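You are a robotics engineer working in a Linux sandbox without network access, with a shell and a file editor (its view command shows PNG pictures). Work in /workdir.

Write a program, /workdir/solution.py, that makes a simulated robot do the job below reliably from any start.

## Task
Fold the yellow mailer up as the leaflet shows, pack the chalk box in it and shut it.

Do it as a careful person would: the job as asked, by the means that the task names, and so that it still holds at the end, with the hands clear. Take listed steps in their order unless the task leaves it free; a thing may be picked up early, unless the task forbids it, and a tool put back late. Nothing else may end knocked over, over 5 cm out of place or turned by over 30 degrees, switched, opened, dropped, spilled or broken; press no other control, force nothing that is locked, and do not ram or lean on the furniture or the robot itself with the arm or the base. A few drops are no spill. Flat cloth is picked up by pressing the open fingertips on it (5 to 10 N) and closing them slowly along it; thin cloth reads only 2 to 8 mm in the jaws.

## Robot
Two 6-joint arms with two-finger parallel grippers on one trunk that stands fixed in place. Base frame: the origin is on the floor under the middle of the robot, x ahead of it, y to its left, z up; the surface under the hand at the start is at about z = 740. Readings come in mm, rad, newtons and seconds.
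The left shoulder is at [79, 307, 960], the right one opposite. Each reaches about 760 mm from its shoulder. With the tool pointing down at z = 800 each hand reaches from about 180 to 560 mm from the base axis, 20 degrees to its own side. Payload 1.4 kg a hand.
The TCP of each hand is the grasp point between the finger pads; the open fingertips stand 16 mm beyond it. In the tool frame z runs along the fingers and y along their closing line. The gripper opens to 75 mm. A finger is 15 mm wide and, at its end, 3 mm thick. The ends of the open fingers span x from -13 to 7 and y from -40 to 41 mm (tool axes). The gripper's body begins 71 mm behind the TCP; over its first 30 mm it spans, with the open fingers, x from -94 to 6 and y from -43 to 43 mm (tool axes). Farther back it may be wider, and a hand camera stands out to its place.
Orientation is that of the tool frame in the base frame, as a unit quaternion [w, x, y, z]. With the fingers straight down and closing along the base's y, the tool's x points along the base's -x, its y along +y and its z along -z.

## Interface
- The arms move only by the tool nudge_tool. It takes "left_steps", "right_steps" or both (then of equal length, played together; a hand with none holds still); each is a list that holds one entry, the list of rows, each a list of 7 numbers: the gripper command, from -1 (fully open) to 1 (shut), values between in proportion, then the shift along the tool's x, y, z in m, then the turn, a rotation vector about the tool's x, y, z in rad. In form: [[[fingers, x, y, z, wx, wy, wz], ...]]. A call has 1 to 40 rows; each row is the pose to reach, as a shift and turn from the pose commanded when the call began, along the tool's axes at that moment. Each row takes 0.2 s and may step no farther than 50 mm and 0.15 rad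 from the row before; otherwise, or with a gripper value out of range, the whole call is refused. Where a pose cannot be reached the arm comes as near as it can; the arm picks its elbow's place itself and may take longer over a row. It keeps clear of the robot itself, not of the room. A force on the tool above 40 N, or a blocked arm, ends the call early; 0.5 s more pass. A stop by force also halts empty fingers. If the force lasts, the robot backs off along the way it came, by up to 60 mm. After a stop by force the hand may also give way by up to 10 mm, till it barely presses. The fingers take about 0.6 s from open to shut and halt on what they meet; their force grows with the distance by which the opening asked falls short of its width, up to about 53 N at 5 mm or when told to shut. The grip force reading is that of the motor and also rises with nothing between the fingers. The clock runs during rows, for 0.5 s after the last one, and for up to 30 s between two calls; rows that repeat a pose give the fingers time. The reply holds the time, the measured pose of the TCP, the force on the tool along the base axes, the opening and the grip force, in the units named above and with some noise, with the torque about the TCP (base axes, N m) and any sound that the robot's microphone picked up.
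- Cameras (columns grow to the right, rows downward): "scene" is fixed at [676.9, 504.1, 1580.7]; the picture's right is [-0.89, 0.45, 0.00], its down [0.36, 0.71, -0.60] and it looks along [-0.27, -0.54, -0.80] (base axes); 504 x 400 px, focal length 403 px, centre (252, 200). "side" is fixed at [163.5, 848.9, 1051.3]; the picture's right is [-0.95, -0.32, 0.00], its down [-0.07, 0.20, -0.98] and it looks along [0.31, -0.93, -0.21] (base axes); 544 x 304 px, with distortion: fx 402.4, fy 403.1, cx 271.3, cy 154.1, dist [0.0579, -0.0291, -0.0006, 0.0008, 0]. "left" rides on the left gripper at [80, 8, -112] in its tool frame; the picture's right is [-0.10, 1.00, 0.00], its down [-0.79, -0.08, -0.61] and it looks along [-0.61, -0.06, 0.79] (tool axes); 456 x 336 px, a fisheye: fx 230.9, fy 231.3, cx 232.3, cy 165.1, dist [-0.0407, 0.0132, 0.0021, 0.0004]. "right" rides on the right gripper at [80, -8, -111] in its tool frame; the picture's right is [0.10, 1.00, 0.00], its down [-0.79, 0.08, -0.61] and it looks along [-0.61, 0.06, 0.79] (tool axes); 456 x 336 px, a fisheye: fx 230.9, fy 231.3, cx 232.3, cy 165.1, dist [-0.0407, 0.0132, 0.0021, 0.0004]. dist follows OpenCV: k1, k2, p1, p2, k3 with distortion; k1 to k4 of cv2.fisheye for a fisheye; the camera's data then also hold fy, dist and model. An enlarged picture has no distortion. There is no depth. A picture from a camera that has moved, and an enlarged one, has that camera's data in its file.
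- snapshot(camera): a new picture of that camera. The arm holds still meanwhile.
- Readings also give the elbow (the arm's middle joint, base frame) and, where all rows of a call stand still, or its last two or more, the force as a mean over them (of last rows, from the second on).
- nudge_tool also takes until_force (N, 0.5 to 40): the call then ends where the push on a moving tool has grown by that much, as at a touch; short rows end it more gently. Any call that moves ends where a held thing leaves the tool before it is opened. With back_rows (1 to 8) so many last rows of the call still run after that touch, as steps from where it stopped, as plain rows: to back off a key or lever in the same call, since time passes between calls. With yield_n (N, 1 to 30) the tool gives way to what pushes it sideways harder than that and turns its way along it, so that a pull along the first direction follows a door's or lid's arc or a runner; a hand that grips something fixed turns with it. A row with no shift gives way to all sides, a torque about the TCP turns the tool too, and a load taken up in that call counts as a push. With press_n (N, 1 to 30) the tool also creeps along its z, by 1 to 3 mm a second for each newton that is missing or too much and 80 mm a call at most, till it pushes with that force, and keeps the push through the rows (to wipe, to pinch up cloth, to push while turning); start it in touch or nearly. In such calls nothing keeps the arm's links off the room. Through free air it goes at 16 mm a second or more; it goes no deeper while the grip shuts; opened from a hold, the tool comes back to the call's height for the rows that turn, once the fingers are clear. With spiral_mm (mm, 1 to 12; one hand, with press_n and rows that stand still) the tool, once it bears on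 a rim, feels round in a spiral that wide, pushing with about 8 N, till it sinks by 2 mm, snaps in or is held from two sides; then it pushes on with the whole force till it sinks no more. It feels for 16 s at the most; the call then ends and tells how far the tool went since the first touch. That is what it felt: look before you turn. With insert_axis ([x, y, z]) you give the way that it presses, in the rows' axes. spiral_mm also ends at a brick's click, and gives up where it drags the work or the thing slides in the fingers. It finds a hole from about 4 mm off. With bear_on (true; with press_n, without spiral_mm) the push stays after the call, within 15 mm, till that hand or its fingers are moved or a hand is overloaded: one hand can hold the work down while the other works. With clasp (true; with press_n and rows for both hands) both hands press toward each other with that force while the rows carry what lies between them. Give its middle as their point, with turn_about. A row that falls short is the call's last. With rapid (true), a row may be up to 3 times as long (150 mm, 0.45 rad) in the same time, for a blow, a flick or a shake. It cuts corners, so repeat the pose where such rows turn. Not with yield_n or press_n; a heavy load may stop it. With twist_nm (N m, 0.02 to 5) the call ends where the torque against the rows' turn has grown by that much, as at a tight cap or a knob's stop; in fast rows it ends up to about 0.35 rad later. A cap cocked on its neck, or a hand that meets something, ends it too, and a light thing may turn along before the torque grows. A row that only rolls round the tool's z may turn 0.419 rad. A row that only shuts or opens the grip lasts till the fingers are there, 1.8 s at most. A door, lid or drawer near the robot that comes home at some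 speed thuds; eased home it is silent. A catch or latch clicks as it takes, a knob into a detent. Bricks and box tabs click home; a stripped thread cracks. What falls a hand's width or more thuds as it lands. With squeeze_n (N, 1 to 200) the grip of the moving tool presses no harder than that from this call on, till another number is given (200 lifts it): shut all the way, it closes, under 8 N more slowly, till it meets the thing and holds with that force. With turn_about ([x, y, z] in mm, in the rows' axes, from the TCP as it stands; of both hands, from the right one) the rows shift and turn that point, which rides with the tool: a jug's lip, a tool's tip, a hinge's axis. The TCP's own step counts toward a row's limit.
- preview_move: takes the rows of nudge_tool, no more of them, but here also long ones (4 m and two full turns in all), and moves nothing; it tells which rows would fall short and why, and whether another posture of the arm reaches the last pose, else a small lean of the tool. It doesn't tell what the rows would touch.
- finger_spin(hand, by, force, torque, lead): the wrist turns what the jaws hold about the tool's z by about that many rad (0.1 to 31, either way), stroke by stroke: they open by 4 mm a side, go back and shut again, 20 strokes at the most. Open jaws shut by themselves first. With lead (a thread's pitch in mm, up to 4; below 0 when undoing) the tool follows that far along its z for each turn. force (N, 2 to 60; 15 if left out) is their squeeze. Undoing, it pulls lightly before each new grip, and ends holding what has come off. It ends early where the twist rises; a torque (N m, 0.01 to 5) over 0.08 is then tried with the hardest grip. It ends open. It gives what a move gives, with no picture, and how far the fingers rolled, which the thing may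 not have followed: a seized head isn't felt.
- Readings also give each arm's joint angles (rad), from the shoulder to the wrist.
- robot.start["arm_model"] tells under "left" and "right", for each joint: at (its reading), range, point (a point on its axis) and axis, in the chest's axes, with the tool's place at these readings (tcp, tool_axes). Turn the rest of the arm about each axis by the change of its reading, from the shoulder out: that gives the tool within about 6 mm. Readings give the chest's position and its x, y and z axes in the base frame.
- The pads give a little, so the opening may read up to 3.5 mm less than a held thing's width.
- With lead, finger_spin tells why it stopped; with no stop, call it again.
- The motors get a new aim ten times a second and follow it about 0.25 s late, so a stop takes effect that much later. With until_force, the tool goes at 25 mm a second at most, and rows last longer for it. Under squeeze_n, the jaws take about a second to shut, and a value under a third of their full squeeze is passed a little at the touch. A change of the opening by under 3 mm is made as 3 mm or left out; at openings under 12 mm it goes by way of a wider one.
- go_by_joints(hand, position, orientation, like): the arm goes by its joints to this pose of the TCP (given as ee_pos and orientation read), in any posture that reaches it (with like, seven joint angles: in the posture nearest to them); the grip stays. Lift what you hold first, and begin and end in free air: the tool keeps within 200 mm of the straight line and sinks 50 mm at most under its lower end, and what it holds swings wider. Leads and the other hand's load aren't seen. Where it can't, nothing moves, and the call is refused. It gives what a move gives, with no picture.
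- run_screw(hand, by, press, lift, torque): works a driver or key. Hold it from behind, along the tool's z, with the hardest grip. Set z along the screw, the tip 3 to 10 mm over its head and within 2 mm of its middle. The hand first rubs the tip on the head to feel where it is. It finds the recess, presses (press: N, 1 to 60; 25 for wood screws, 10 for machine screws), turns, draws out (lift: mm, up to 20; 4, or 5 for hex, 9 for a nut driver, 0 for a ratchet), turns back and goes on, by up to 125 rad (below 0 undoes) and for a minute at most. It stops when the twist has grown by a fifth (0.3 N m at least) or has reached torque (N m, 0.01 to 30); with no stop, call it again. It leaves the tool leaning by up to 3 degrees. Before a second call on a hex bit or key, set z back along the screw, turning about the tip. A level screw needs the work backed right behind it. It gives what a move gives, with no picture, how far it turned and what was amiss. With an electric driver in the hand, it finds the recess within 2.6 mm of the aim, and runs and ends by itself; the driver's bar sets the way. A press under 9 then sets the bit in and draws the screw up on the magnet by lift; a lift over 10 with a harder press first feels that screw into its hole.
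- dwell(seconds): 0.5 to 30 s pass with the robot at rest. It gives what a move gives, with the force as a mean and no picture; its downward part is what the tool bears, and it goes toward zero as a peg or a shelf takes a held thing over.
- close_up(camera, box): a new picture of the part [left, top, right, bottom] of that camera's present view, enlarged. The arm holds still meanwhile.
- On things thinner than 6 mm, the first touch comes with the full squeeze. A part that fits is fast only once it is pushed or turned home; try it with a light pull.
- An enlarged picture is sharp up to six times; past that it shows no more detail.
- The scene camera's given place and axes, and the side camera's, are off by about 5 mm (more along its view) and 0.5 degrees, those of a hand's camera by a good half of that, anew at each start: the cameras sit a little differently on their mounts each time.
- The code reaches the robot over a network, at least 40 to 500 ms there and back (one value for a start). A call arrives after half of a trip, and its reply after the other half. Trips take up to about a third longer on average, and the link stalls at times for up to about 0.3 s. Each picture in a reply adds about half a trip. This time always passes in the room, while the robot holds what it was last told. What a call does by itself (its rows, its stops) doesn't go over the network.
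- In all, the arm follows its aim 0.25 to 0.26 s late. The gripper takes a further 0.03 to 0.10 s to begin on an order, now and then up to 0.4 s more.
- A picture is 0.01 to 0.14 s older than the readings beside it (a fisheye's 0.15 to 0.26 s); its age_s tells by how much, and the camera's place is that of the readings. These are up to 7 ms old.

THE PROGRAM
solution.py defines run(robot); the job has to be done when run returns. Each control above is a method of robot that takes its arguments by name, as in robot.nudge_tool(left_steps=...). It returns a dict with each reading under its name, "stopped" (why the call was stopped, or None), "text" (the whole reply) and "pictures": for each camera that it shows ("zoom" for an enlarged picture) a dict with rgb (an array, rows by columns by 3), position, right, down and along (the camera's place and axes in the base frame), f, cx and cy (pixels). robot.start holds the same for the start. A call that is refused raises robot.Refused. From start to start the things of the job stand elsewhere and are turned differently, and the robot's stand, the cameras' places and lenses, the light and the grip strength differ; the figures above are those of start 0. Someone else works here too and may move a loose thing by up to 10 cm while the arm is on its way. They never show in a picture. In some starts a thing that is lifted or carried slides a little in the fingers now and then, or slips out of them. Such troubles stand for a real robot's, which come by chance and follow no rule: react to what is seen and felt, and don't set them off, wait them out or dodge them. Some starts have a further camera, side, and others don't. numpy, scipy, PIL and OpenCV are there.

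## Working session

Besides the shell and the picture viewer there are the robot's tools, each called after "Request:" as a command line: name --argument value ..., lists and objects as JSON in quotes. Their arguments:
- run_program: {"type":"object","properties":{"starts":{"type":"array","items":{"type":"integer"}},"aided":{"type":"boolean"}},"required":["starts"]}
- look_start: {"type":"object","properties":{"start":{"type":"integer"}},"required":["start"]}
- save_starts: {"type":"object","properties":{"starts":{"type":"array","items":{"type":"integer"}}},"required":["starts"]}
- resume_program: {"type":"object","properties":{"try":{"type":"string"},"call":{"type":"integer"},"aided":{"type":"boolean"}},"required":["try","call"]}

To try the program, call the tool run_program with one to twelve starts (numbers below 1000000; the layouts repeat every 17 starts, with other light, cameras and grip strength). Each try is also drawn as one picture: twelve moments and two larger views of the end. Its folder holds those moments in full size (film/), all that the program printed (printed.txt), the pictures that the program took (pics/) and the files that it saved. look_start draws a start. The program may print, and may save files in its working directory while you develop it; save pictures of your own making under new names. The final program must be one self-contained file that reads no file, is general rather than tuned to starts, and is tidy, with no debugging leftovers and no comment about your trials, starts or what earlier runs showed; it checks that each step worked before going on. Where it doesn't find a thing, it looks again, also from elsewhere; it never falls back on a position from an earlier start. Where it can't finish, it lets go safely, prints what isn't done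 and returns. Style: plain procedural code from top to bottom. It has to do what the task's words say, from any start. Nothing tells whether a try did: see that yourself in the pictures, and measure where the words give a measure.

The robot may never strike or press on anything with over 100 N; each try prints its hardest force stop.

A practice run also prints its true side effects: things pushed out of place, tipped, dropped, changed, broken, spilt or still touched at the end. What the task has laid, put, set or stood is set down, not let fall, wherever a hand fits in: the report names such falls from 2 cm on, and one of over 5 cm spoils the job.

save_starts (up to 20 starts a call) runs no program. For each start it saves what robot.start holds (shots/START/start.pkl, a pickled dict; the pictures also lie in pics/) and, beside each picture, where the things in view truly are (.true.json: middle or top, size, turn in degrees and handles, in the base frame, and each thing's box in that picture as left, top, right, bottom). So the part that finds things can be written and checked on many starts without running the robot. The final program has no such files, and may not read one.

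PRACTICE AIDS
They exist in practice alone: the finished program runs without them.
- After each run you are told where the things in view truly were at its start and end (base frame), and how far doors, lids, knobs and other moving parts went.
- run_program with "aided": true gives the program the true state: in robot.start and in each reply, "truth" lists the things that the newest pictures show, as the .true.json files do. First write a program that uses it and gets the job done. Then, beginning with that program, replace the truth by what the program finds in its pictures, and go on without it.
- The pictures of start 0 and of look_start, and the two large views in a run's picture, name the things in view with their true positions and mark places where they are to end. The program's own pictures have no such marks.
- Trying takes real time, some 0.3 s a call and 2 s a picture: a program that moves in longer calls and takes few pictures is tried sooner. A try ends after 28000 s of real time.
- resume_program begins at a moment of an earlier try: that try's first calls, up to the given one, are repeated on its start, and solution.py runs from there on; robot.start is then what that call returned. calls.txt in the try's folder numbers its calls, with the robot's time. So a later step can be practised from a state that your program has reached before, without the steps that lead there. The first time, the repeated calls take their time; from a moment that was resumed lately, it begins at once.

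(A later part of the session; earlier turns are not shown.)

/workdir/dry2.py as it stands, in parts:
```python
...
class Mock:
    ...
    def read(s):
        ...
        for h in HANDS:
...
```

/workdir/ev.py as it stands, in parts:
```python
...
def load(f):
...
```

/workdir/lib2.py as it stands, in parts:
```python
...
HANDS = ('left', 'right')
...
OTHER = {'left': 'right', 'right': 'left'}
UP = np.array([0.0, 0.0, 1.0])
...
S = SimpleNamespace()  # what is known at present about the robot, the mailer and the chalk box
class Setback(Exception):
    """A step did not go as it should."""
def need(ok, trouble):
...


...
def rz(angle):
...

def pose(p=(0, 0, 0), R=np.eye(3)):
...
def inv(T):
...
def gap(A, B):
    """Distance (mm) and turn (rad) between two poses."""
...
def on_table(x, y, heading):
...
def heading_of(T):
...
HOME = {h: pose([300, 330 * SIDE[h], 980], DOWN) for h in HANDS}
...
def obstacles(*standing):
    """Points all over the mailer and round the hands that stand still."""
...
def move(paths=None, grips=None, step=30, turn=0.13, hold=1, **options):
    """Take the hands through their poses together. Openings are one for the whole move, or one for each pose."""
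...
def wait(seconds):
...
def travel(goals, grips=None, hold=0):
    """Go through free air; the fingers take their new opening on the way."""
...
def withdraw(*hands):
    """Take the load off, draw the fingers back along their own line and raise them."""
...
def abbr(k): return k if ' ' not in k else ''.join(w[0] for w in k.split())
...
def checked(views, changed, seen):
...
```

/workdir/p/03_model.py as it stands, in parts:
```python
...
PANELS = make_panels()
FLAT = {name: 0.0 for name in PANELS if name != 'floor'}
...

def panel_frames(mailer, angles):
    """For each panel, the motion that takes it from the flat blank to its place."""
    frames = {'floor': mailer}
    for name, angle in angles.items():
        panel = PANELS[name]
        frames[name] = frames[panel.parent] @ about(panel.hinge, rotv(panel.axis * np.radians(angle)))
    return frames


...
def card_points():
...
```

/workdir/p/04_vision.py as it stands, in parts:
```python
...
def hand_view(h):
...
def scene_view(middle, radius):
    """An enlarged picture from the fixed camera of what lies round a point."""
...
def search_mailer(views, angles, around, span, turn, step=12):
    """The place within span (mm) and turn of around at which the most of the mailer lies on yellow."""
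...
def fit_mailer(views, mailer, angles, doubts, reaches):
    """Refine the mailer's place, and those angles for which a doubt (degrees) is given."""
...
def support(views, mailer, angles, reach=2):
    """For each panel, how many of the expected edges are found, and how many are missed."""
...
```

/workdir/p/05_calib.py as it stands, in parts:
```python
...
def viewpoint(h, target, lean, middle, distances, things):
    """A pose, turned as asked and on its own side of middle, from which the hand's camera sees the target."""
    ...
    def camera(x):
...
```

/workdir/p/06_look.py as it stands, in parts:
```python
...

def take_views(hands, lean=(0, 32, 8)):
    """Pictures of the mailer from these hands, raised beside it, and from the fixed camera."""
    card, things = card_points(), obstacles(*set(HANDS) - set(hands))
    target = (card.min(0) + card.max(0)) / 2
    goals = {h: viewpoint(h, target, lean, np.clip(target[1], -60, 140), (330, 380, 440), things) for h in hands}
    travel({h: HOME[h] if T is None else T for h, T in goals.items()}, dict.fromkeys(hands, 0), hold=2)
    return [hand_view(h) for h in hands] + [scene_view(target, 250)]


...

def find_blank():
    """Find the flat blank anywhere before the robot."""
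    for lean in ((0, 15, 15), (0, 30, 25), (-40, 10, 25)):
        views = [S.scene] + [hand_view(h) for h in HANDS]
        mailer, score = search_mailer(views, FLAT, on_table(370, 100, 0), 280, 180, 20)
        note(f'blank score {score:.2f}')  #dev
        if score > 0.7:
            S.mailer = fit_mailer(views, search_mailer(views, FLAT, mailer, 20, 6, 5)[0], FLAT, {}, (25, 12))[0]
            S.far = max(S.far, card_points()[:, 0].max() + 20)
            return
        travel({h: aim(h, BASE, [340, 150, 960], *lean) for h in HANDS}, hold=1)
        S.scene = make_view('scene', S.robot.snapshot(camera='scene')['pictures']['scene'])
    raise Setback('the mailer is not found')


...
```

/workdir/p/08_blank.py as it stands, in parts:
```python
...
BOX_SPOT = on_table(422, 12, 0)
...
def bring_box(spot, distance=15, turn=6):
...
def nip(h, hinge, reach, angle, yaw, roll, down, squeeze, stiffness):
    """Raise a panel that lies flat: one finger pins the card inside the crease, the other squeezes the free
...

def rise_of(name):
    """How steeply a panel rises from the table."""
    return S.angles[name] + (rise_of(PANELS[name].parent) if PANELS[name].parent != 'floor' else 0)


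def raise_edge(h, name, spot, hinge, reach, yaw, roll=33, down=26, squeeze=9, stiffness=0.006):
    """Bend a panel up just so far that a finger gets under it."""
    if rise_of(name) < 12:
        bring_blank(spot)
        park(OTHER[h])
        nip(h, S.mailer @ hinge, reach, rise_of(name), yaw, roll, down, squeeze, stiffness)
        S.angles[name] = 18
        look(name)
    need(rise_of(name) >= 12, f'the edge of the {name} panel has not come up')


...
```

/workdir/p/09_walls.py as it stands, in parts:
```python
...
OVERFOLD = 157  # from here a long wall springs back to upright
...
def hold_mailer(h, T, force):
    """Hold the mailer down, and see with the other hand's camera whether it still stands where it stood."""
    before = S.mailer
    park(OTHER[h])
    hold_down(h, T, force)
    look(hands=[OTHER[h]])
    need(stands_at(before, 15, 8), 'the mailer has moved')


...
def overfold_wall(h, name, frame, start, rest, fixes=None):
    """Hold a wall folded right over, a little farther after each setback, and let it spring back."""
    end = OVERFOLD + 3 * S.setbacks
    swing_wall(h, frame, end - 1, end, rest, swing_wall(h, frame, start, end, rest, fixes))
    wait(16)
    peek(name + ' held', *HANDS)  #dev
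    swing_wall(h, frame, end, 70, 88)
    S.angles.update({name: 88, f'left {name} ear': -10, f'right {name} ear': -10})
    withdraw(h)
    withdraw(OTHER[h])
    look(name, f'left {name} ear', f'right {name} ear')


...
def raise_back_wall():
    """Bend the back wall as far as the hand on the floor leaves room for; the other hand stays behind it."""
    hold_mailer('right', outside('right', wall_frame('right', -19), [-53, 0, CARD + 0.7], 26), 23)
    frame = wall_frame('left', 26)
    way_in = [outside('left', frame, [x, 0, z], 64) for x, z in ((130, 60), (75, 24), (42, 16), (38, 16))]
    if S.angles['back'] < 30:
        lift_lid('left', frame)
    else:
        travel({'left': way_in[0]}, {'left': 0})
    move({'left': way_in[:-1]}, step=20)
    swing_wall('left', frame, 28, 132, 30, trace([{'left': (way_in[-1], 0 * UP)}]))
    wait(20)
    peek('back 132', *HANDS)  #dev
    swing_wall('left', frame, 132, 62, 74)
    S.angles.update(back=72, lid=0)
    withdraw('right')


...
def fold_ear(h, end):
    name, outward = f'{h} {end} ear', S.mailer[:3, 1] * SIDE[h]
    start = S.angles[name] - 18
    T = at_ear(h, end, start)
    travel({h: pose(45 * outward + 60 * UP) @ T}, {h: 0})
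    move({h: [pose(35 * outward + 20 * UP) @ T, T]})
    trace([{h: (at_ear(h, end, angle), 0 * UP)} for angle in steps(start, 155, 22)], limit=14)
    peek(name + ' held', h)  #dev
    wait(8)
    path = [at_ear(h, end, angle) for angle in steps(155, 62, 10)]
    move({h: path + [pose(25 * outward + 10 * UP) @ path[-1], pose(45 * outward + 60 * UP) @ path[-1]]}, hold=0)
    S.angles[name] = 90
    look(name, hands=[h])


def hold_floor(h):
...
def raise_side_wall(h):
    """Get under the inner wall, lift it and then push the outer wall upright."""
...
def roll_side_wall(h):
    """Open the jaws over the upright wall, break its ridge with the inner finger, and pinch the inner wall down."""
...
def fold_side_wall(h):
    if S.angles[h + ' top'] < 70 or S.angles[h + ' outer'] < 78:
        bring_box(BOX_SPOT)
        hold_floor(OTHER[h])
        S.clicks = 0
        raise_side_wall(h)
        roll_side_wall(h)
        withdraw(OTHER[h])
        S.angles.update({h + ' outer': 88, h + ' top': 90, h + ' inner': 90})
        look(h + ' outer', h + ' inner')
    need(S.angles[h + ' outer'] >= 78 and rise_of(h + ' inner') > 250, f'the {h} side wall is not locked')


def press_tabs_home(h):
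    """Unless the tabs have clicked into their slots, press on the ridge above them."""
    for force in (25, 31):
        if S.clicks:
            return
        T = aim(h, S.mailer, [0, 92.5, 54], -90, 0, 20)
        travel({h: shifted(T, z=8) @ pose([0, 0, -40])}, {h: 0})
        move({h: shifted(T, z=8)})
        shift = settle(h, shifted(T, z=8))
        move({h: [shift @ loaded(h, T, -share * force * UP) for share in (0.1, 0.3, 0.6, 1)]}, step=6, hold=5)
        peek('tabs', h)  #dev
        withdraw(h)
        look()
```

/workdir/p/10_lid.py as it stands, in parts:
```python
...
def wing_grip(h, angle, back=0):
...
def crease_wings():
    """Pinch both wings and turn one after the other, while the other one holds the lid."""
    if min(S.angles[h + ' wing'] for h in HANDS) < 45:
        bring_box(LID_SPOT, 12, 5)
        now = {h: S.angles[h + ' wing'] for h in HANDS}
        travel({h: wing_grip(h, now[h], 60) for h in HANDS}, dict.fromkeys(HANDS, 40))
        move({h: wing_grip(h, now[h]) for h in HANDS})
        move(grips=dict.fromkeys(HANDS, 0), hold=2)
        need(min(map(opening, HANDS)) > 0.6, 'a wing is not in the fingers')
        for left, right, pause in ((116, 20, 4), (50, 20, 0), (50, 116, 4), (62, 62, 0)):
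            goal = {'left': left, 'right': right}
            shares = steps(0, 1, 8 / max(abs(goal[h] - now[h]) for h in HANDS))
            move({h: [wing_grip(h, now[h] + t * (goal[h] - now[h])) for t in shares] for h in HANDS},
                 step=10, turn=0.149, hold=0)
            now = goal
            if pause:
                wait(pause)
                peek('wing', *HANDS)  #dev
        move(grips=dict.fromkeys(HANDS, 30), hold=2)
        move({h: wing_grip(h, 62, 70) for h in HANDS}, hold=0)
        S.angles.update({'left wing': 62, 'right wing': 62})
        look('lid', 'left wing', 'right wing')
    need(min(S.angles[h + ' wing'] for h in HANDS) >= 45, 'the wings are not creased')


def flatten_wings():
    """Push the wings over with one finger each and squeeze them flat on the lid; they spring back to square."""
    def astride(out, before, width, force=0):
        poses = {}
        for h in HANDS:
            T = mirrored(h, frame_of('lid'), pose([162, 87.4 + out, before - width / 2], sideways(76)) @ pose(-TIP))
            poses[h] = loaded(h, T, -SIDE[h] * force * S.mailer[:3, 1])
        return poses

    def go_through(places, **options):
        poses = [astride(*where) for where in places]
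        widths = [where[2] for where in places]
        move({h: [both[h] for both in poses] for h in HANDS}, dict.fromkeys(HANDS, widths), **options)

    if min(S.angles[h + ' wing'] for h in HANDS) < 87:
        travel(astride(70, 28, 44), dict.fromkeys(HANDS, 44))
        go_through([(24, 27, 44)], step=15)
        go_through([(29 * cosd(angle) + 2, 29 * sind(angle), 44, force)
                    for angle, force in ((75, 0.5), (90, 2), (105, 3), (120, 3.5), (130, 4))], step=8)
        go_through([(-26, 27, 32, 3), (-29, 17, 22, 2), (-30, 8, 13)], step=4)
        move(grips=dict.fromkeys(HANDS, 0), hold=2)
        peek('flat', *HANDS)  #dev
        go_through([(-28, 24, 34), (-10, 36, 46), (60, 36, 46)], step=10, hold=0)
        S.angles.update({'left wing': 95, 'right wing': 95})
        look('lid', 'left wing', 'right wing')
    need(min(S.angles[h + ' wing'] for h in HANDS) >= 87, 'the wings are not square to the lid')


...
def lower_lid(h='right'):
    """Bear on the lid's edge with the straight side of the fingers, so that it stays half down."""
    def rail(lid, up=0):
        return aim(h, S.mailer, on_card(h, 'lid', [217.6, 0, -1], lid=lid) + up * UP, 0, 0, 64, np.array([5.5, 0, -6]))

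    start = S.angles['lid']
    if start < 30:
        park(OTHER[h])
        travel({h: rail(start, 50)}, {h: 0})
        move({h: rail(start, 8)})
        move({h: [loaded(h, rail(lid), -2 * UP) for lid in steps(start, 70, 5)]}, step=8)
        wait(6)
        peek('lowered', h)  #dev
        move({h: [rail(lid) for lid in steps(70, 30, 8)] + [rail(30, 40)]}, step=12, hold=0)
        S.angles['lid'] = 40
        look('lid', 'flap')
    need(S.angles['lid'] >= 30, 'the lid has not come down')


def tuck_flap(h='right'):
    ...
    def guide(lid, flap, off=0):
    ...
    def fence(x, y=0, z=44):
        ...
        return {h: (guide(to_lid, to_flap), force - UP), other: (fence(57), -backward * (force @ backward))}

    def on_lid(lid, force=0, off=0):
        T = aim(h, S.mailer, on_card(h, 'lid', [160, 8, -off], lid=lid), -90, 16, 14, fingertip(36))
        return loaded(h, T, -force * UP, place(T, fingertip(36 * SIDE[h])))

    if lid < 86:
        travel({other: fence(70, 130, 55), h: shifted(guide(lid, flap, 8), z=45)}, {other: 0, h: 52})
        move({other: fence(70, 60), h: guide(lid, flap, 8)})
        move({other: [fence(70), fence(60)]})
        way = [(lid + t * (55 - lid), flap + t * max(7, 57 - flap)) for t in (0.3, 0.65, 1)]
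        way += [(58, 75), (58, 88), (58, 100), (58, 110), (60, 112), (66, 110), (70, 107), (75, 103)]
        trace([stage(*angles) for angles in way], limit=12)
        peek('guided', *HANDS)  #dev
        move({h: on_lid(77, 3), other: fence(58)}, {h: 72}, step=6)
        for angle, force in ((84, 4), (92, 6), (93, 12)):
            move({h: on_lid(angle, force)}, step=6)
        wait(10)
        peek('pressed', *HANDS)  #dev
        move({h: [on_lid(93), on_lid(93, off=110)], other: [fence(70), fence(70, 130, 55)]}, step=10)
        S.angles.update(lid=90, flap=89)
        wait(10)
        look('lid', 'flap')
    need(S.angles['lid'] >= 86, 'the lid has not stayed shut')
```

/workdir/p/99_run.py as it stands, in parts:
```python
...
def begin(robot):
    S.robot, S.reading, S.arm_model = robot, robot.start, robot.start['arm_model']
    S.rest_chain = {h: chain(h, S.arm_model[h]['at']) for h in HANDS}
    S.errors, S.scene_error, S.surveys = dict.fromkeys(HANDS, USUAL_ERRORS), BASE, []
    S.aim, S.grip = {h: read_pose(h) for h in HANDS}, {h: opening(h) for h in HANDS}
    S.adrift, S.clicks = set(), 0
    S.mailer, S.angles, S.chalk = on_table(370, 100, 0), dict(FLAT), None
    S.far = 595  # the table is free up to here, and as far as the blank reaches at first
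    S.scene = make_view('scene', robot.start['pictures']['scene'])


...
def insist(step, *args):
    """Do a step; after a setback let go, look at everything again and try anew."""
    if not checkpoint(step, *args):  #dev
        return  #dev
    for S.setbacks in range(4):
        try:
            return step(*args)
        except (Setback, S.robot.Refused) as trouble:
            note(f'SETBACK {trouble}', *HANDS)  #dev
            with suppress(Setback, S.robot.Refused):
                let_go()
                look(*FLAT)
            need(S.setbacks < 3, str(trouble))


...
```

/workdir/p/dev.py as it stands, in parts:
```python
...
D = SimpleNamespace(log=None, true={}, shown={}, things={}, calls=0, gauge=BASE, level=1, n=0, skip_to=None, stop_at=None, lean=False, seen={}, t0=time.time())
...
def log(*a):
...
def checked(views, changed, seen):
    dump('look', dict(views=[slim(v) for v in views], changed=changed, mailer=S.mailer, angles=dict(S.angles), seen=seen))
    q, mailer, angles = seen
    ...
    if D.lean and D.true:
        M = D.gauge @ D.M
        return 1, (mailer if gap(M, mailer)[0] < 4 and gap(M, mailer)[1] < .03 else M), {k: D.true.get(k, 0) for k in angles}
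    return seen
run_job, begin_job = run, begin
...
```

```bash
cd /workdir; python3 - <<'E'
s=open('/workdir/p/06_look.py').read()
a=s.index('def take_views'); b=s.index('def find_blank')
new='''def take_views(hands, lean):
    """Pictures of the mailer from these hands, raised beside it, and from the fixed camera."""
    card, things = card_points(), obstacles(*set(HANDS) - set(hands))
    target = (card.min(0) + card.max(0)) / 2
    goals = {h: viewpoint(h, target, lean, np.clip(target[1], -60, 140), (330, 380, 440), things) for h in hands}
    travel({h: HOME[h] if T is None else T for h, T in goals.items()}, dict.fromkeys(hands, 0), hold=2)
    return [hand_view(h) for h in hands] + [scene_view(target, 250)]


def likeliest_angle(views, mailer, angles, name):
    def score(angle):
        found, missed = support(views, mailer, {**angles, name: angle}, 3.5)
        return found.sum() - missed.sum() - 0.1 * abs(angle - angles[name])

    trials = np.arange(-60 if name.endswith('ear') else -6, 112, 3 if name in ('back', 'lid') else 6)
    return max([angles[name], *trials], key=score)


def interpret(views, mailer, angles, changed):
    """The share of the mailer's edges that the views show, and the place and angles that suit them best."""
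    doubts = dict.fromkeys(angles, 3)
    mailer, angles = fit_mailer(views, mailer, angles, {}, (16, 8))
    for name in angles:
        found, missed = (count[hanging_on(name)].sum() for count in support(views, mailer, angles, 3.5))
        if name in changed or missed > found + 10 and not name.endswith('top'):
            angles[name], doubts[name] = likeliest_angle(views, mailer, angles, name), 15
    mailer, angles = fit_mailer(views, mailer, angles, doubts, (6, 4, 3))
    found, missed = map(np.sum, support(views, mailer, angles))
    return found / (found + missed + 15), mailer, angles


def look(*changed, hands=HANDS):
    """See where the mailer stands now and how it is bent, above all at the creases named."""
    for lean, span, turn, enough in (((0, 32, 8), 120, 30, 0.75), ((0, 15, 15), 260, 180, 0.7), ((0, 40, 20), 60, 18, 0.6)):
        S.views = views = take_views(hands, lean)
        seen = interpret(views, S.mailer, S.angles, changed)
        if seen[0] < 0.8:
            moved = search_mailer(views, S.angles, S.mailer, span, turn, 8 + span / 25)[0]
            seen = max(seen, interpret(views, moved, S.angles, changed), key=lambda seen: seen[0])
        seen = checked(views, changed, seen)  #dev
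        if seen[0] > 0.5:
            S.mailer = seen[1]
        if seen[0] > enough:
            S.angles = seen[2]
            return
    raise Setback('the mailer is not recognised')


'''
open('/workdir/p/06_look.py','w').write(s[:a]+new+s[b:])
s=open('/workdir/p/03_model.py').read()
s=s.replace('''def panel_frames(mailer, angles):''','''def lineage(name):
    """A panel, the one that it hangs on, and so on, short of the floor."""
    return [] if name == 'floor' else [name] + lineage(PANELS[name].parent)


def hanging_on(name):
    """Which of the panels move with this one."""
    return [name in lineage(other) for other in PANELS]


def rise_of(name):
    """How steeply a panel rises from the table."""
    return sum(S.angles[crease] for crease in lineage(name))


def panel_frames(mailer, angles):''')
open('/workdir/p/03_model.py','w').write(s)
s=open('/workdir/p/08_blank.py').read()
a=s.index('def rise_of'); b=s.index('def raise_edge')
open('/workdir/p/08_blank.py','w').write(s[:a]+s[b:])
s=open('/workdir/p/99_run.py').read()
s=s.replace("look(*FLAT)","look()")
open('/workdir/p/99_run.py','w').write(s)
E
sh mk.sh; cat > e2.py <<'E'
exec(open('ev.py').read())
def show(tag,x,M,A,changed=()):
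    t=time.time();q,m,a=interpret(x.views,M,dict(A),changed)
    E=inv(x.M)@m;bad={k:(round(a[k]),round(v)) for k,v in x.true.items() if abs(a[k]-v)>4}
    print(tag,f'q{q:.2f} {E[:2,3]} {heading_of(E):.1f}',' '.join(f'{abbr(k)}:{u}/{v}' for k,(u,v) in bad.items()),f'{time.time()-t:.0f}s',flush=True)
off=pose([8,-6,0],rz(3))
for st,i,j in (('16',13,12),('16',15,14),('16',18,14),('16',14,18),('16',21,20),('16',29,28),('16',28,29),('16',31,30),('0',32,31),('0',15,14),('0',13,12),('16',11,10),('16',6,5)):
    x=load(f'runs/061_start{st}/look{i:03d}.pkl');y=load(f'runs/061_start{st}/look{j:03d}.pkl')
    show(f'{st} {i}<-{j}',x,x.M@off,y.true)
E
python3 e2.py; cat d4.txt
```

```text
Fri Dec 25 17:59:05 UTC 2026
16 13<-12 q0.90 [-0.8  1.1] -0.3  9s
16 15<-14 q0.91 [0.7 0.9] -0.1 flap:24/20 6s
16 18<-14 q0.92 [0.8 0.8] -0.3  5s
16 14<-18 q0.91 [-1.1  0.4] -0.0 lbe:-5/0 rbe:-6/0 4s
16 21<-20 q0.89 [-1.6  0.2] -0.3  3s
16 29<-28 q0.86 [-0.2  0.5] 0.2 lo:103/90 lt:1/92 li:23/88 6s
16 28<-29 q0.71 [-1.5  0.4] -0.2 lo:88/0 lt:93/0 li:88/22 2s
16 31<-30 q0.85 [-0.8 -0. ] -0.0 ro:105/90 rt:1/96 ri:23/84 6s
0 32<-31 q0.84 [0.1 0.2] -0.0 ro:108/90 rt:0/90 ri:22/90 4s
0 15<-14 q0.92 [0.5 1.1] 0.4  6s
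0 13<-12 q0.92 [-0.6  0. ] 0.1  9s
16 11<-10 q0.78 [0.1 0.4] 0.0 flap:1/19 2s
16 6<-5 q0.92 [-0.5  0.1] -0.2 ri:1/22 3s
LOAD False
raise_side_edge ('left',) 23s 13c  
raise_side_edge ('right',) 25s 14c  
raise_front_edge  50s 26c  
raise_flap_edge  26s 14c  
fold_front_wall  60s 33c arms=21@swing_wall:1239 1/1 L[-75, -43, -65] R[1, 43, -58] 
fold_back_wall  109s 51c l:ball=18@get_under:1283 [455 500] at[418. 480. 801.] tool[-115.   37. -135.] arms=40@swing_wall:1239 2/2 L[-50, -43, -58] R[-9, 43, -72] 
fold_ears ('left',) 92s 42c arms=44@fold_ear:1362 2/2 L[97, 0, -109] R[-2, 42, -78] 
fold_ears ('right',) 72s 34c r:chalk=8@fold_ear:1361 arms=43@fold_ear:1362 2/2 L[-2, -42, -84] R[97, 5, -109] 
fold_side_wall ('left',) 53s 29c arms=43@roll_side_wall:1433 3/3 L[-96, -69, -166] R[-90, 73, -165] 
fold_side_wall ('right',) 53s 29c arms=45@roll_side_wall:1433 3/3 L[-94, -70, -172] R[-92, 71, -163] 
press_tabs_home ('left',) 30s 10c  
pack_chalk  27s 12c  
crease_wings  52s 18c  
flatten_wings  20s 7c  
lower_lid  27s 6c r:card=12@lower_lid:1591 travel 14/14 flap tool[6, 0, -14] 
tuck_flap  50s 20c l:far=10@tuck_flap:1625 
768.4000000000005
LOAD True
raise_side_edge ('left',) 24s 13c  
raise_side_edge ('right',) 26s 14c  
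raise_front_edge  55s 26c  
raise_flap_edge  27s 14c  
fold_front_wall  63s 33c  
fold_back_wall  115s 51c  
fold_ears ('left',) 95s 42c  
fold_ears ('right',) 74s 34c  
fold_side_wall ('left',) 66s 29c  
fold_side_wall ('right',) 66s 29c  
press_tabs_home ('left',) 39s 10c  
pack_chalk  27s 12c  
crease_wings  52s 18c  
flatten_wings  21s 7c  
lower_lid  27s 6c  
tuck_flap  54s 20c arms=44@tuck_flap:1631 1/7 L[6, 0, 11] R[-6, -37, 16] 
829.4000000000001
```

```bash
cd /workdir; python3 - <<'E'
def sub(f,*pairs):
    s=open('/workdir/p/'+f).read()
    for a,b in pairs:
        assert s.count(a)==1,(f,a,s.count(a))
        s=s.replace(a,b)
    open('/workdir/p/'+f,'w').write(s)
sub('06_look.py',
("def interpret(views, mailer, angles, changed):","def interpret(views, mailer, angles):"),
("if name in changed or missed","if name in S.bending or missed"),
('''def look(*changed, hands=HANDS):
    """See where the mailer stands now and how it is bent, above all at the creases named."""
    for lean, span, turn, enough in (((0, 32, 8), 120, 30, 0.75), ((0, 15, 15), 260, 180, 0.7), ((0, 40, 20), 60, 18, 0.6)):
''','''def look(hands=HANDS):
    """See where the mailer stands now and how it is bent, above all at the creases last worked on."""
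    for lean, span, turn, enough in LOOKS:
'''),
("interpret(views, S.mailer, S.angles, changed)","interpret(views, S.mailer, S.angles)"),
("interpret(views, moved, S.angles, changed)","interpret(views, moved, S.angles)"),
("checked(views, changed, seen)","checked(views, S.bending, seen)"),
("            S.angles = seen[2]\n","            S.angles, S.bending = seen[2], ()\n"),
("def take_views(hands, lean):","""# For each new look: the hands' lean, how far and how much turned the mailer is sought, and how well it has to fit.
LOOKS = ((0, 32, 8), 120, 30, 0.72), ((0, 15, 15), 260, 180, 0.67), ((0, 40, 20), 60, 18, 0.6)


def take_views(hands, lean):"""))
sub('08_blank.py',
("""        nip(h, S.mailer @ hinge, reach, rise_of(name), yaw, roll, down, squeeze, stiffness)
        S.angles[name] = 18
        look(name)""","""        S.bending = [name]
        nip(h, S.mailer @ hinge, reach, rise_of(name), yaw, roll, down, squeeze, stiffness)
        S.angles[name] = 18
        look()"""))
sub('09_walls.py',
("look(hands=[OTHER[h]])","look([OTHER[h]])"),
("""    end = OVERFOLD + 3 * S.setbacks
""","""    end = OVERFOLD + 3 * S.setbacks
    S.bending = [*S.bending, name, f'left {name} ear', f'right {name} ear']
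"""),
("    look(name, f'left {name} ear', f'right {name} ear')\n","    look()\n"),
("""    if S.angles['back'] < 30:
        lift_lid""","""    S.bending = ['back', 'lid']
    if S.angles['back'] < 30:
        lift_lid"""),
("""    move({h: [pose(35 * outward + 20 * UP) @ T, T]})
""","""    S.bending = [name]
    move({h: [pose(35 * outward + 20 * UP) @ T, T]})
"""),
("look(name, hands=[h])","look([h])"),
("""    if S.angles[h + ' top'] < 70 or S.angles[h + ' outer'] < 78:
        bring_box(BOX_SPOT)
        hold_floor(OTHER[h])
        S.clicks = 0
        raise_side_wall(h)
        roll_side_wall(h)
        withdraw(OTHER[h])
        S.angles.update({h + ' outer': 88, h + ' top': 90, h + ' inner': 90})
        look(h + ' outer', h + ' inner')
    need(S.angles[h + ' outer'] >= 78 and rise_of(h + ' inner') > 250, f'the {h} side wall is not locked')
""","""    \"\"\"The outer wall stays upright only once the inner one has caught; else both spring half open.\"\"\"
    outer, top, inner = h + ' outer', h + ' top', h + ' inner'
    locked = {outer: 90, top: 91, inner: 89}
    if S.angles[outer] < 78:
        bring_box(BOX_SPOT)
        hold_floor(OTHER[h])
        S.clicks, S.bending = 0, [outer]
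        raise_side_wall(h)
        roll_side_wall(h)
        withdraw(OTHER[h])
        S.angles.update(locked)
        look()
    S.angles.update(locked if S.angles[outer] >= 78 else {top: 40, inner: 50})
    need(S.angles[outer] >= 78, f'the {h} side wall is not locked')
"""),
("        if S.clicks:\n","        if S.clicks >= 2:\n"))
sub('10_lid.py',
("""        move({h: wing_grip(h, now[h]) for h in HANDS})
""","""        S.bending = ['lid', 'left wing', 'right wing']
        move({h: wing_grip(h, now[h]) for h in HANDS})
"""),
("""'right wing': 62})
        look('lid', 'left wing', 'right wing')""","""'right wing': 62})
        look()"""),
("""        go_through([(24, 27, 44)], step=15)
""","""        S.bending = ['lid', 'left wing', 'right wing']
        go_through([(24, 27, 44)], step=15)
"""),
("""'right wing': 95})
        look('lid', 'left wing', 'right wing')""","""'right wing': 95})
        look()"""),
("""        move({h: rail(start, 8)})
""","""        S.bending = ['lid', 'flap']
        move({h: rail(start, 8)})
"""),
("""        S.angles['lid'] = 40
        look('lid', 'flap')""","""        S.angles['lid'] = 40
        look()"""),
("""        move({other: fence(70, 60), h: guide(lid, flap, 8)})
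""","""        S.bending = ['lid', 'flap']
        move({other: fence(70, 60), h: guide(lid, flap, 8)})
"""),
("""        wait(10)
        look('lid', 'flap')""","""        wait(10)
        look()"""))
sub('99_run.py',("S.mailer, S.angles, S.chalk = on_table(370, 100, 0), dict(FLAT), None","S.mailer, S.angles, S.bending, S.chalk = on_table(370, 100, 0), dict(FLAT), (), None"))
sub('dev.py',("""        return 1, (mailer if gap(M, mailer)[0] < 4 and gap(M, mailer)[1] < .03 else M), {k: D.true.get(k, 0) for k in angles}
""","""        wrong = [k for k in angles if abs(angles[k] - D.true.get(k, 0)) > 14 and 'top' not in k and 'inner' not in k]
        off = gap(M, mailer)[0] > 6 or gap(M, mailer)[1] > .05
        if wrong or off or q < .6:
            log('LEAN', wrong, off)
            return 1, M if off else mailer, {k: D.true.get(k, 0) for k in angles}
"""))
E
grep -n "look(" p/*.py | grep -v "look()"; grep -n "look" dry2.py; sh mk.sh
```

```text
p/06_look.py:38:def look(hands=HANDS):
p/09_walls.py:22:    look([OTHER[h]])
p/09_walls.py:166:    look([h])
29:        while f.f_code.co_name in('trace','settle','move','play','travel','park','withdraw','take_views','look','go_through','hold_down'): names.append(f.f_code.co_name);f=f.f_back
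64:def look(*changed,hands=HANDS): take_views(hands)
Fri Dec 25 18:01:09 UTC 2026
```

```bash
cd /workdir; sed -i 's/^def look(\*changed,hands=HANDS): take_views(hands)/def look(hands=HANDS): take_views(hands,(0,32,8))/' dry2.py; python3 - <<'E'
exec(open('/workdir/ev.py').read())
os.chdir('/workdir')
S.bending=['left outer']
x=load('runs/061_start16/look029.pkl');y=load('runs/061_start16/look028.pkl')
A=dict(x.true);print(interpret(x.views,x.M,A)[0]);print(search_mailer(x.views,x.true,x.M@pose([150,80,0],rz(60)),260,180,8+260/25)[0][:2],x.M[:2])
E
df -h /workdir | tail -1
```

```text
0.8802256988971531
[[  1.   -0.    0.  409.5]
 [  0.    1.    0.   -9.8]] [[  1.   -0.    0.  407.3]
 [  0.    1.    0.    1.2]]
/dev/vda        252G  2.9G   79G   4% /
```

Request:
run_program --starts '[1,2,4,6,7,8,9,11,12,14,20,22]' --aided true

```text
start 1: the program ran to its end; ended at 1213 s after 523 calls; force stops 0; side effects: none; picture: runs/062_start1/film.png
truly, at the start (base frame, mm): yellow mailer middle [265.0, 226.0, 741.0], turned -117.0 degrees; chalk box middle [259.0, -53.0, 752.0], turned 126.0 degrees; yellow mailer inside top [269.0, 224.0, 742.0], turned -117.0 degrees; yellow mailer left wall top middle [334.0, 359.0, 741.0], turned to 0.0 degrees (shut 90.0, open 0.0); yellow mailer left outer wall middle [321.0, 334.0, 741.0], turned to 0.0 degrees (shut 90.0, open 0.0); yellow mailer right back ear middle [283.0, 84.0, 741.0], turned to 0.0 degrees (shut 90.0, open 0.0); yellow mailer left inner wall middle [346.0, 384.0, 741.0], turned to 0.0 degrees (shut 90.0, open 0.0); yellow mailer right wall top middle [196.0, 92.0, 741.0], turned to 0.0 degrees (shut 90.0, open 0.0); yellow mailer right inner wall middle [184.0, 67.0,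 741.0], turned to 0.0 degrees (shut 90.0, open 0.0); yellow mailer left back ear middle [390.0, 294.0, 741.0], turned to 0.0 degrees (shut 90.0, open 0.0); yellow mailer right outer wall middle [209.0, 117.0, 741.0], turned to 0.0 degrees (shut 90.0, open 0.0); yellow mailer left front ear middle [247.0, 367.0, 741.0], turned to -0.0 degrees (shut 90.0, open 0.0); yellow mailer right lid wing middle [363.0, 55.0, 741.0], turned to 0.0 degrees (shut 90.0, open 0.0); yellow mailer back wall middle [338.0, 188.0, 741.0], turned to -0.0 degrees (shut 90.0, open 0.0); yellow mailer left lid wing middle [461.0, 245.0, 741.0], turned to 0.0 degrees (shut 90.0, open 0.0); yellow mailer right front ear middle [140.0, 158.0, 741.0], turned to -0.0 degrees (shut 90.0, open 0.0)
truly, at the end (base frame, mm): yellow mailer middle [358.0, 12.0, 741.0], turned -3.0 degrees; chalk box middle [545.0, -193.0, 752.0], turned 90.0 degrees; yellow mailer inside top [358.0, 16.0, 742.0], turned -3.0 degrees; yellow mailer tuck flap middle [363.0, 134.0, 913.0], turned to 17.8 degrees (shut 90.0, open 0.0); yellow mailer left lid wing middle [255.0, 116.0, 841.0], turned to 0.2 degrees (shut 90.0, open 0.0); yellow mailer lid middle [362.0, 110.0, 839.0], turned to 0.1 degrees (shut 90.0, open 0.0); yellow mailer right lid wing middle [469.0, 106.0, 841.0], turned to 0.1 degrees (shut 90.0, open 0.0); yellow mailer left back ear middle [243.0, 83.0, 763.0], turned to 0.2 degrees (shut 90.0, open 0.0); yellow mailer back wall middle [361.0, 78.0, 765.0], turned to 66.8 degrees (shut 90.0, open 0.0); tennis ball middle [499.0, 516.0, 773.0], turned 91.0 degrees; yellow mailer left front ear middle [241.0, -49.0, 767.0], turned to -33.8 degrees (shut 90.0, open 0.0); yellow mailer front wall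 middle [355.0, -41.0, 767.0], turned to 96.5 degrees (shut 90.0, open 0.0); yellow mailer right back ear middle [478.0, 72.0, 763.0], turned to 0.1 degrees (shut 90.0, open 0.0); yellow mailer left outer wall middle [236.0, 18.0, 741.0], turned to 0.1 degrees (shut 90.0, open 0.0); yellow mailer right front ear middle [468.0, -60.0, 767.0], turned to -33.7 degrees (shut 90.0, open 0.0); yellow mailer left wall top middle [207.0, 19.0, 741.0], turned to -1.5 degrees (shut 90.0, open 0.0)
truly, parts that move: yellow mailer left wall top turns from 90 (shut) to 0 (open) degrees: 0 at the start, -4.5 to 11.5 on the way, -1.5 at the end; yellow mailer left outer wall turns from 90 (shut) to 0 (open) degrees: 0 at the start, -4.4 to 0.5 on the way, 0.1 at the end; yellow mailer right back ear turns from 90 (shut) to 0 (open) degrees: 0 at the start, 0 to 0.2 on the way, 0.1 at the end; yellow mailer left inner wall turns from 90 (shut) to 0 (open) degrees: 0 at the start, -0.8 to 45.5 on the way, 14.5 at the end; yellow mailer right wall top turns from 90 (shut) to 0 (open) degrees: 0 at the start, -1.5 to 9 on the way, 0.2 at the end; yellow mailer right inner wall turns from 90 (shut) to 0 (open) degrees: 0 at the start, -0.4 to 55.7 on the way, 23.5 at the end; yellow mailer left back ear turns from 90 (shut) to 0 (open) degrees: 0 at the start, -0.1 to 0.3 on the way, 0.2 at the end; yellow mailer right outer wall turns from 90 (shut) to 0 (open) degrees: 0 at the start, -0.2 to 0.5 on the way, 0.2 at the end
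The job is not done: the back wall is not upright

start 2: the program ran to its end; ended at 1180 s after 545 calls; force stops 1, the hardest at 40 N; side effects: none; picture: runs/062_start2/film.png
truly, at the start (base frame, mm): yellow mailer middle [349.0, 116.0, 741.0], turned -104.0 degrees; chalk box middle [375.0, -218.0, 752.0], turned -179.0 degrees; yellow mailer inside top [353.0, 115.0, 742.0], turned -104.0 degrees; yellow mailer front wall middle [270.0, 137.0, 741.0], turned to 0.0 degrees (shut 90.0, open 0.0); yellow mailer right inner wall middle [305.0, -56.0, 741.0], turned to 0.0 degrees (shut 90.0, open 0.0); yellow mailer right wall top middle [312.0, -29.0, 741.0], turned to 0.0 degrees (shut 90.0, open 0.0); yellow mailer left front ear middle [300.0, 250.0, 741.0], turned to -0.0 degrees (shut 90.0, open 0.0); yellow mailer left outer wall middle [379.0, 234.0, 741.0], turned to 0.0 degrees (shut 90.0, open 0.0); yellow mailer right front ear middle [242.0, 22.0, 741.0], turned to -0.0 degrees (shut 90.0, open 0.0); yellow mailer back wall middle [428.0, 96.0, 741.0], turned to -0.0 degrees (shut 90.0, open 0.0); yellow mailer right outer wall middle [319.0, -2.0, 741.0], turned to 0.0 degrees (shut 90.0, open 0.0); yellow mailer right back ear middle [398.0, -18.0, 741.0], turned to 0.0 degrees (shut 90.0, open 0.0); yellow mailer left wall top middle [386.0, 262.0, 741.0], turned to 0.0 degrees (shut 90.0, open 0.0); yellow mailer left back ear middle [456.0, 211.0, 741.0], turned to 0.0 degrees (shut 90.0, open 0.0); yellow mailer left inner wall middle [393.0, 289.0, 741.0], turned to 0.0 degrees (shut 90.0, open 0.0); yellow mailer right lid wing middle [482.0, -28.0, 741.0], turned to 0.0 degrees (shut 90.0, open 0.0)
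truly, at the end (base frame, mm): yellow mailer middle [367.0, 29.0, 741.0], turned 6.0 degrees; chalk box middle [560.0, -175.0, 752.0], turned -90.0 degrees; yellow mailer inside top [367.0, 33.0, 742.0], turned 6.0 degrees; yellow mailer tuck flap middle [356.0, 140.0, 916.0], turned to 17.1 degrees (shut 90.0, open 0.0); yellow mailer lid middle [358.0, 121.0, 842.0], turned to 0.5 degrees (shut 90.0, open 0.0); yellow mailer left lid wing middle [252.0, 111.0, 844.0], turned to 0.2 degrees (shut 90.0, open 0.0); yellow mailer right lid wing middle [464.0, 132.0, 844.0], turned to 0.2 degrees (shut 90.0, open 0.0); yellow mailer back wall middle [361.0, 94.0, 766.0], turned to 70.1 degrees (shut 90.0, open 0.0); yellow mailer left back ear middle [243.0, 82.0, 764.0], turned to 0.2 degrees (shut 90.0, open 0.0); yellow mailer left front ear middle [256.0, -43.0, 765.0], turned to -10.6 degrees (shut 90.0, open 0.0); tennis ball middle [570.0, 460.0, 773.0], turned 113.0 degrees; yellow mailer right back ear middle [478.0, 105.0, 764.0], turned to 0.2 degrees (shut 90.0, open 0.0); yellow mailer front wall middle [373.0, -27.0, 767.0], turned to 89.7 degrees (shut 90.0, open 0.0); yellow mailer left outer wall middle [246.0, 17.0, 741.0], turned to 0.3 degrees (shut 90.0, open 0.0); yellow mailer left wall top middle [218.0, 14.0, 741.0], turned to -0.3 degrees (shut 90.0, open 0.0); yellow mailer left inner wall middle [192.0, 12.0, 751.0], turned to 21.3 degrees (shut 90.0, open 0.0)
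truly, parts that move: yellow mailer front wall turns from 90 (shut) to 0 (open) degrees: 0 at the start, 0 to 150.2 on the way, 89.7 at the end; yellow mailer right inner wall turns from 90 (shut) to 0 (open) degrees: 0 at the start, -1.1 to 43.8 on the way, 17.3 at the end; yellow mailer right wall top turns from 90 (shut) to 0 (open) degrees: 0 at the start, -0.5 to 12.6 on the way, -0.3 at the end; yellow mailer left front ear turns from 90 (shut) to 0 (open) degrees: -0 at the start, -30.9 to 0.3 on the way, -10.6 at the end; yellow mailer left outer wall turns from 90 (shut) to 0 (open) degrees: 0 at the start, -0.2 to 0.9 on the way, 0.3 at the end; yellow mailer right front ear turns from 90 (shut) to 0 (open) degrees: -0 at the start, -30.9 to 0.2 on the way, -10.6 at the end; yellow mailer back wall turns from 90 (shut) to 0 (open) degrees: -0 at the start, -0.1 to 125 on the way, 70.1 at the end; yellow mailer right outer wall turns from 90 (shut) to 0 (open) degrees: 0 at the start, -0.2 to 0.5 on the way, 0.1 at the end
The job is not done: the back wall is not upright

start 4: the program ran to its end; ended at 975 s after 453 calls; force stops 0; side effects: none; picture: runs/062_start4/film.png
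truly, at the start (base frame, mm): yellow mailer middle [339.0, 160.0, 741.0], turned -64.0 degrees; chalk box middle [338.0, -98.0, 752.0], turned 33.0 degrees; yellow mailer inside top [342.0, 162.0, 742.0], turned -64.0 degrees; yellow mailer left outer wall middle [286.0, 270.0, 741.0], turned to 0.0 degrees (shut 90.0, open 0.0); yellow mailer left wall top middle [273.0, 295.0, 741.0], turned to 0.0 degrees (shut 90.0, open 0.0); yellow mailer right front ear middle [317.0, 19.0, 741.0], turned to -0.0 degrees (shut 90.0, open 0.0); yellow mailer left inner wall middle [261.0, 320.0, 741.0], turned to 0.0 degrees (shut 90.0, open 0.0); yellow mailer left front ear middle [215.0, 231.0, 741.0], turned to -0.0 degrees (shut 90.0, open 0.0); yellow mailer left back ear middle [360.0, 301.0, 741.0], turned to 0.0 degrees (shut 90.0, open 0.0); yellow mailer right inner wall middle [416.0, -1.0, 741.0], turned to 0.0 degrees (shut 90.0, open 0.0); yellow mailer right wall top middle [404.0, 24.0, 741.0], turned to 0.0 degrees (shut 90.0, open 0.0); yellow mailer right outer wall middle [392.0, 50.0, 741.0], turned to 0.0 degrees (shut 90.0, open 0.0); yellow mailer front wall middle [265.0, 124.0, 741.0], turned to 0.0 degrees (shut 90.0, open 0.0); yellow mailer back wall middle [413.0, 195.0, 741.0], turned to -0.0 degrees (shut 90.0, open 0.0); yellow mailer left lid wing middle [441.0, 328.0, 741.0], turned to 0.0 degrees (shut 90.0, open 0.0); yellow mailer lid middle [485.0, 230.0, 741.0], turned to -0.0 degrees (shut 90.0, open 0.0)
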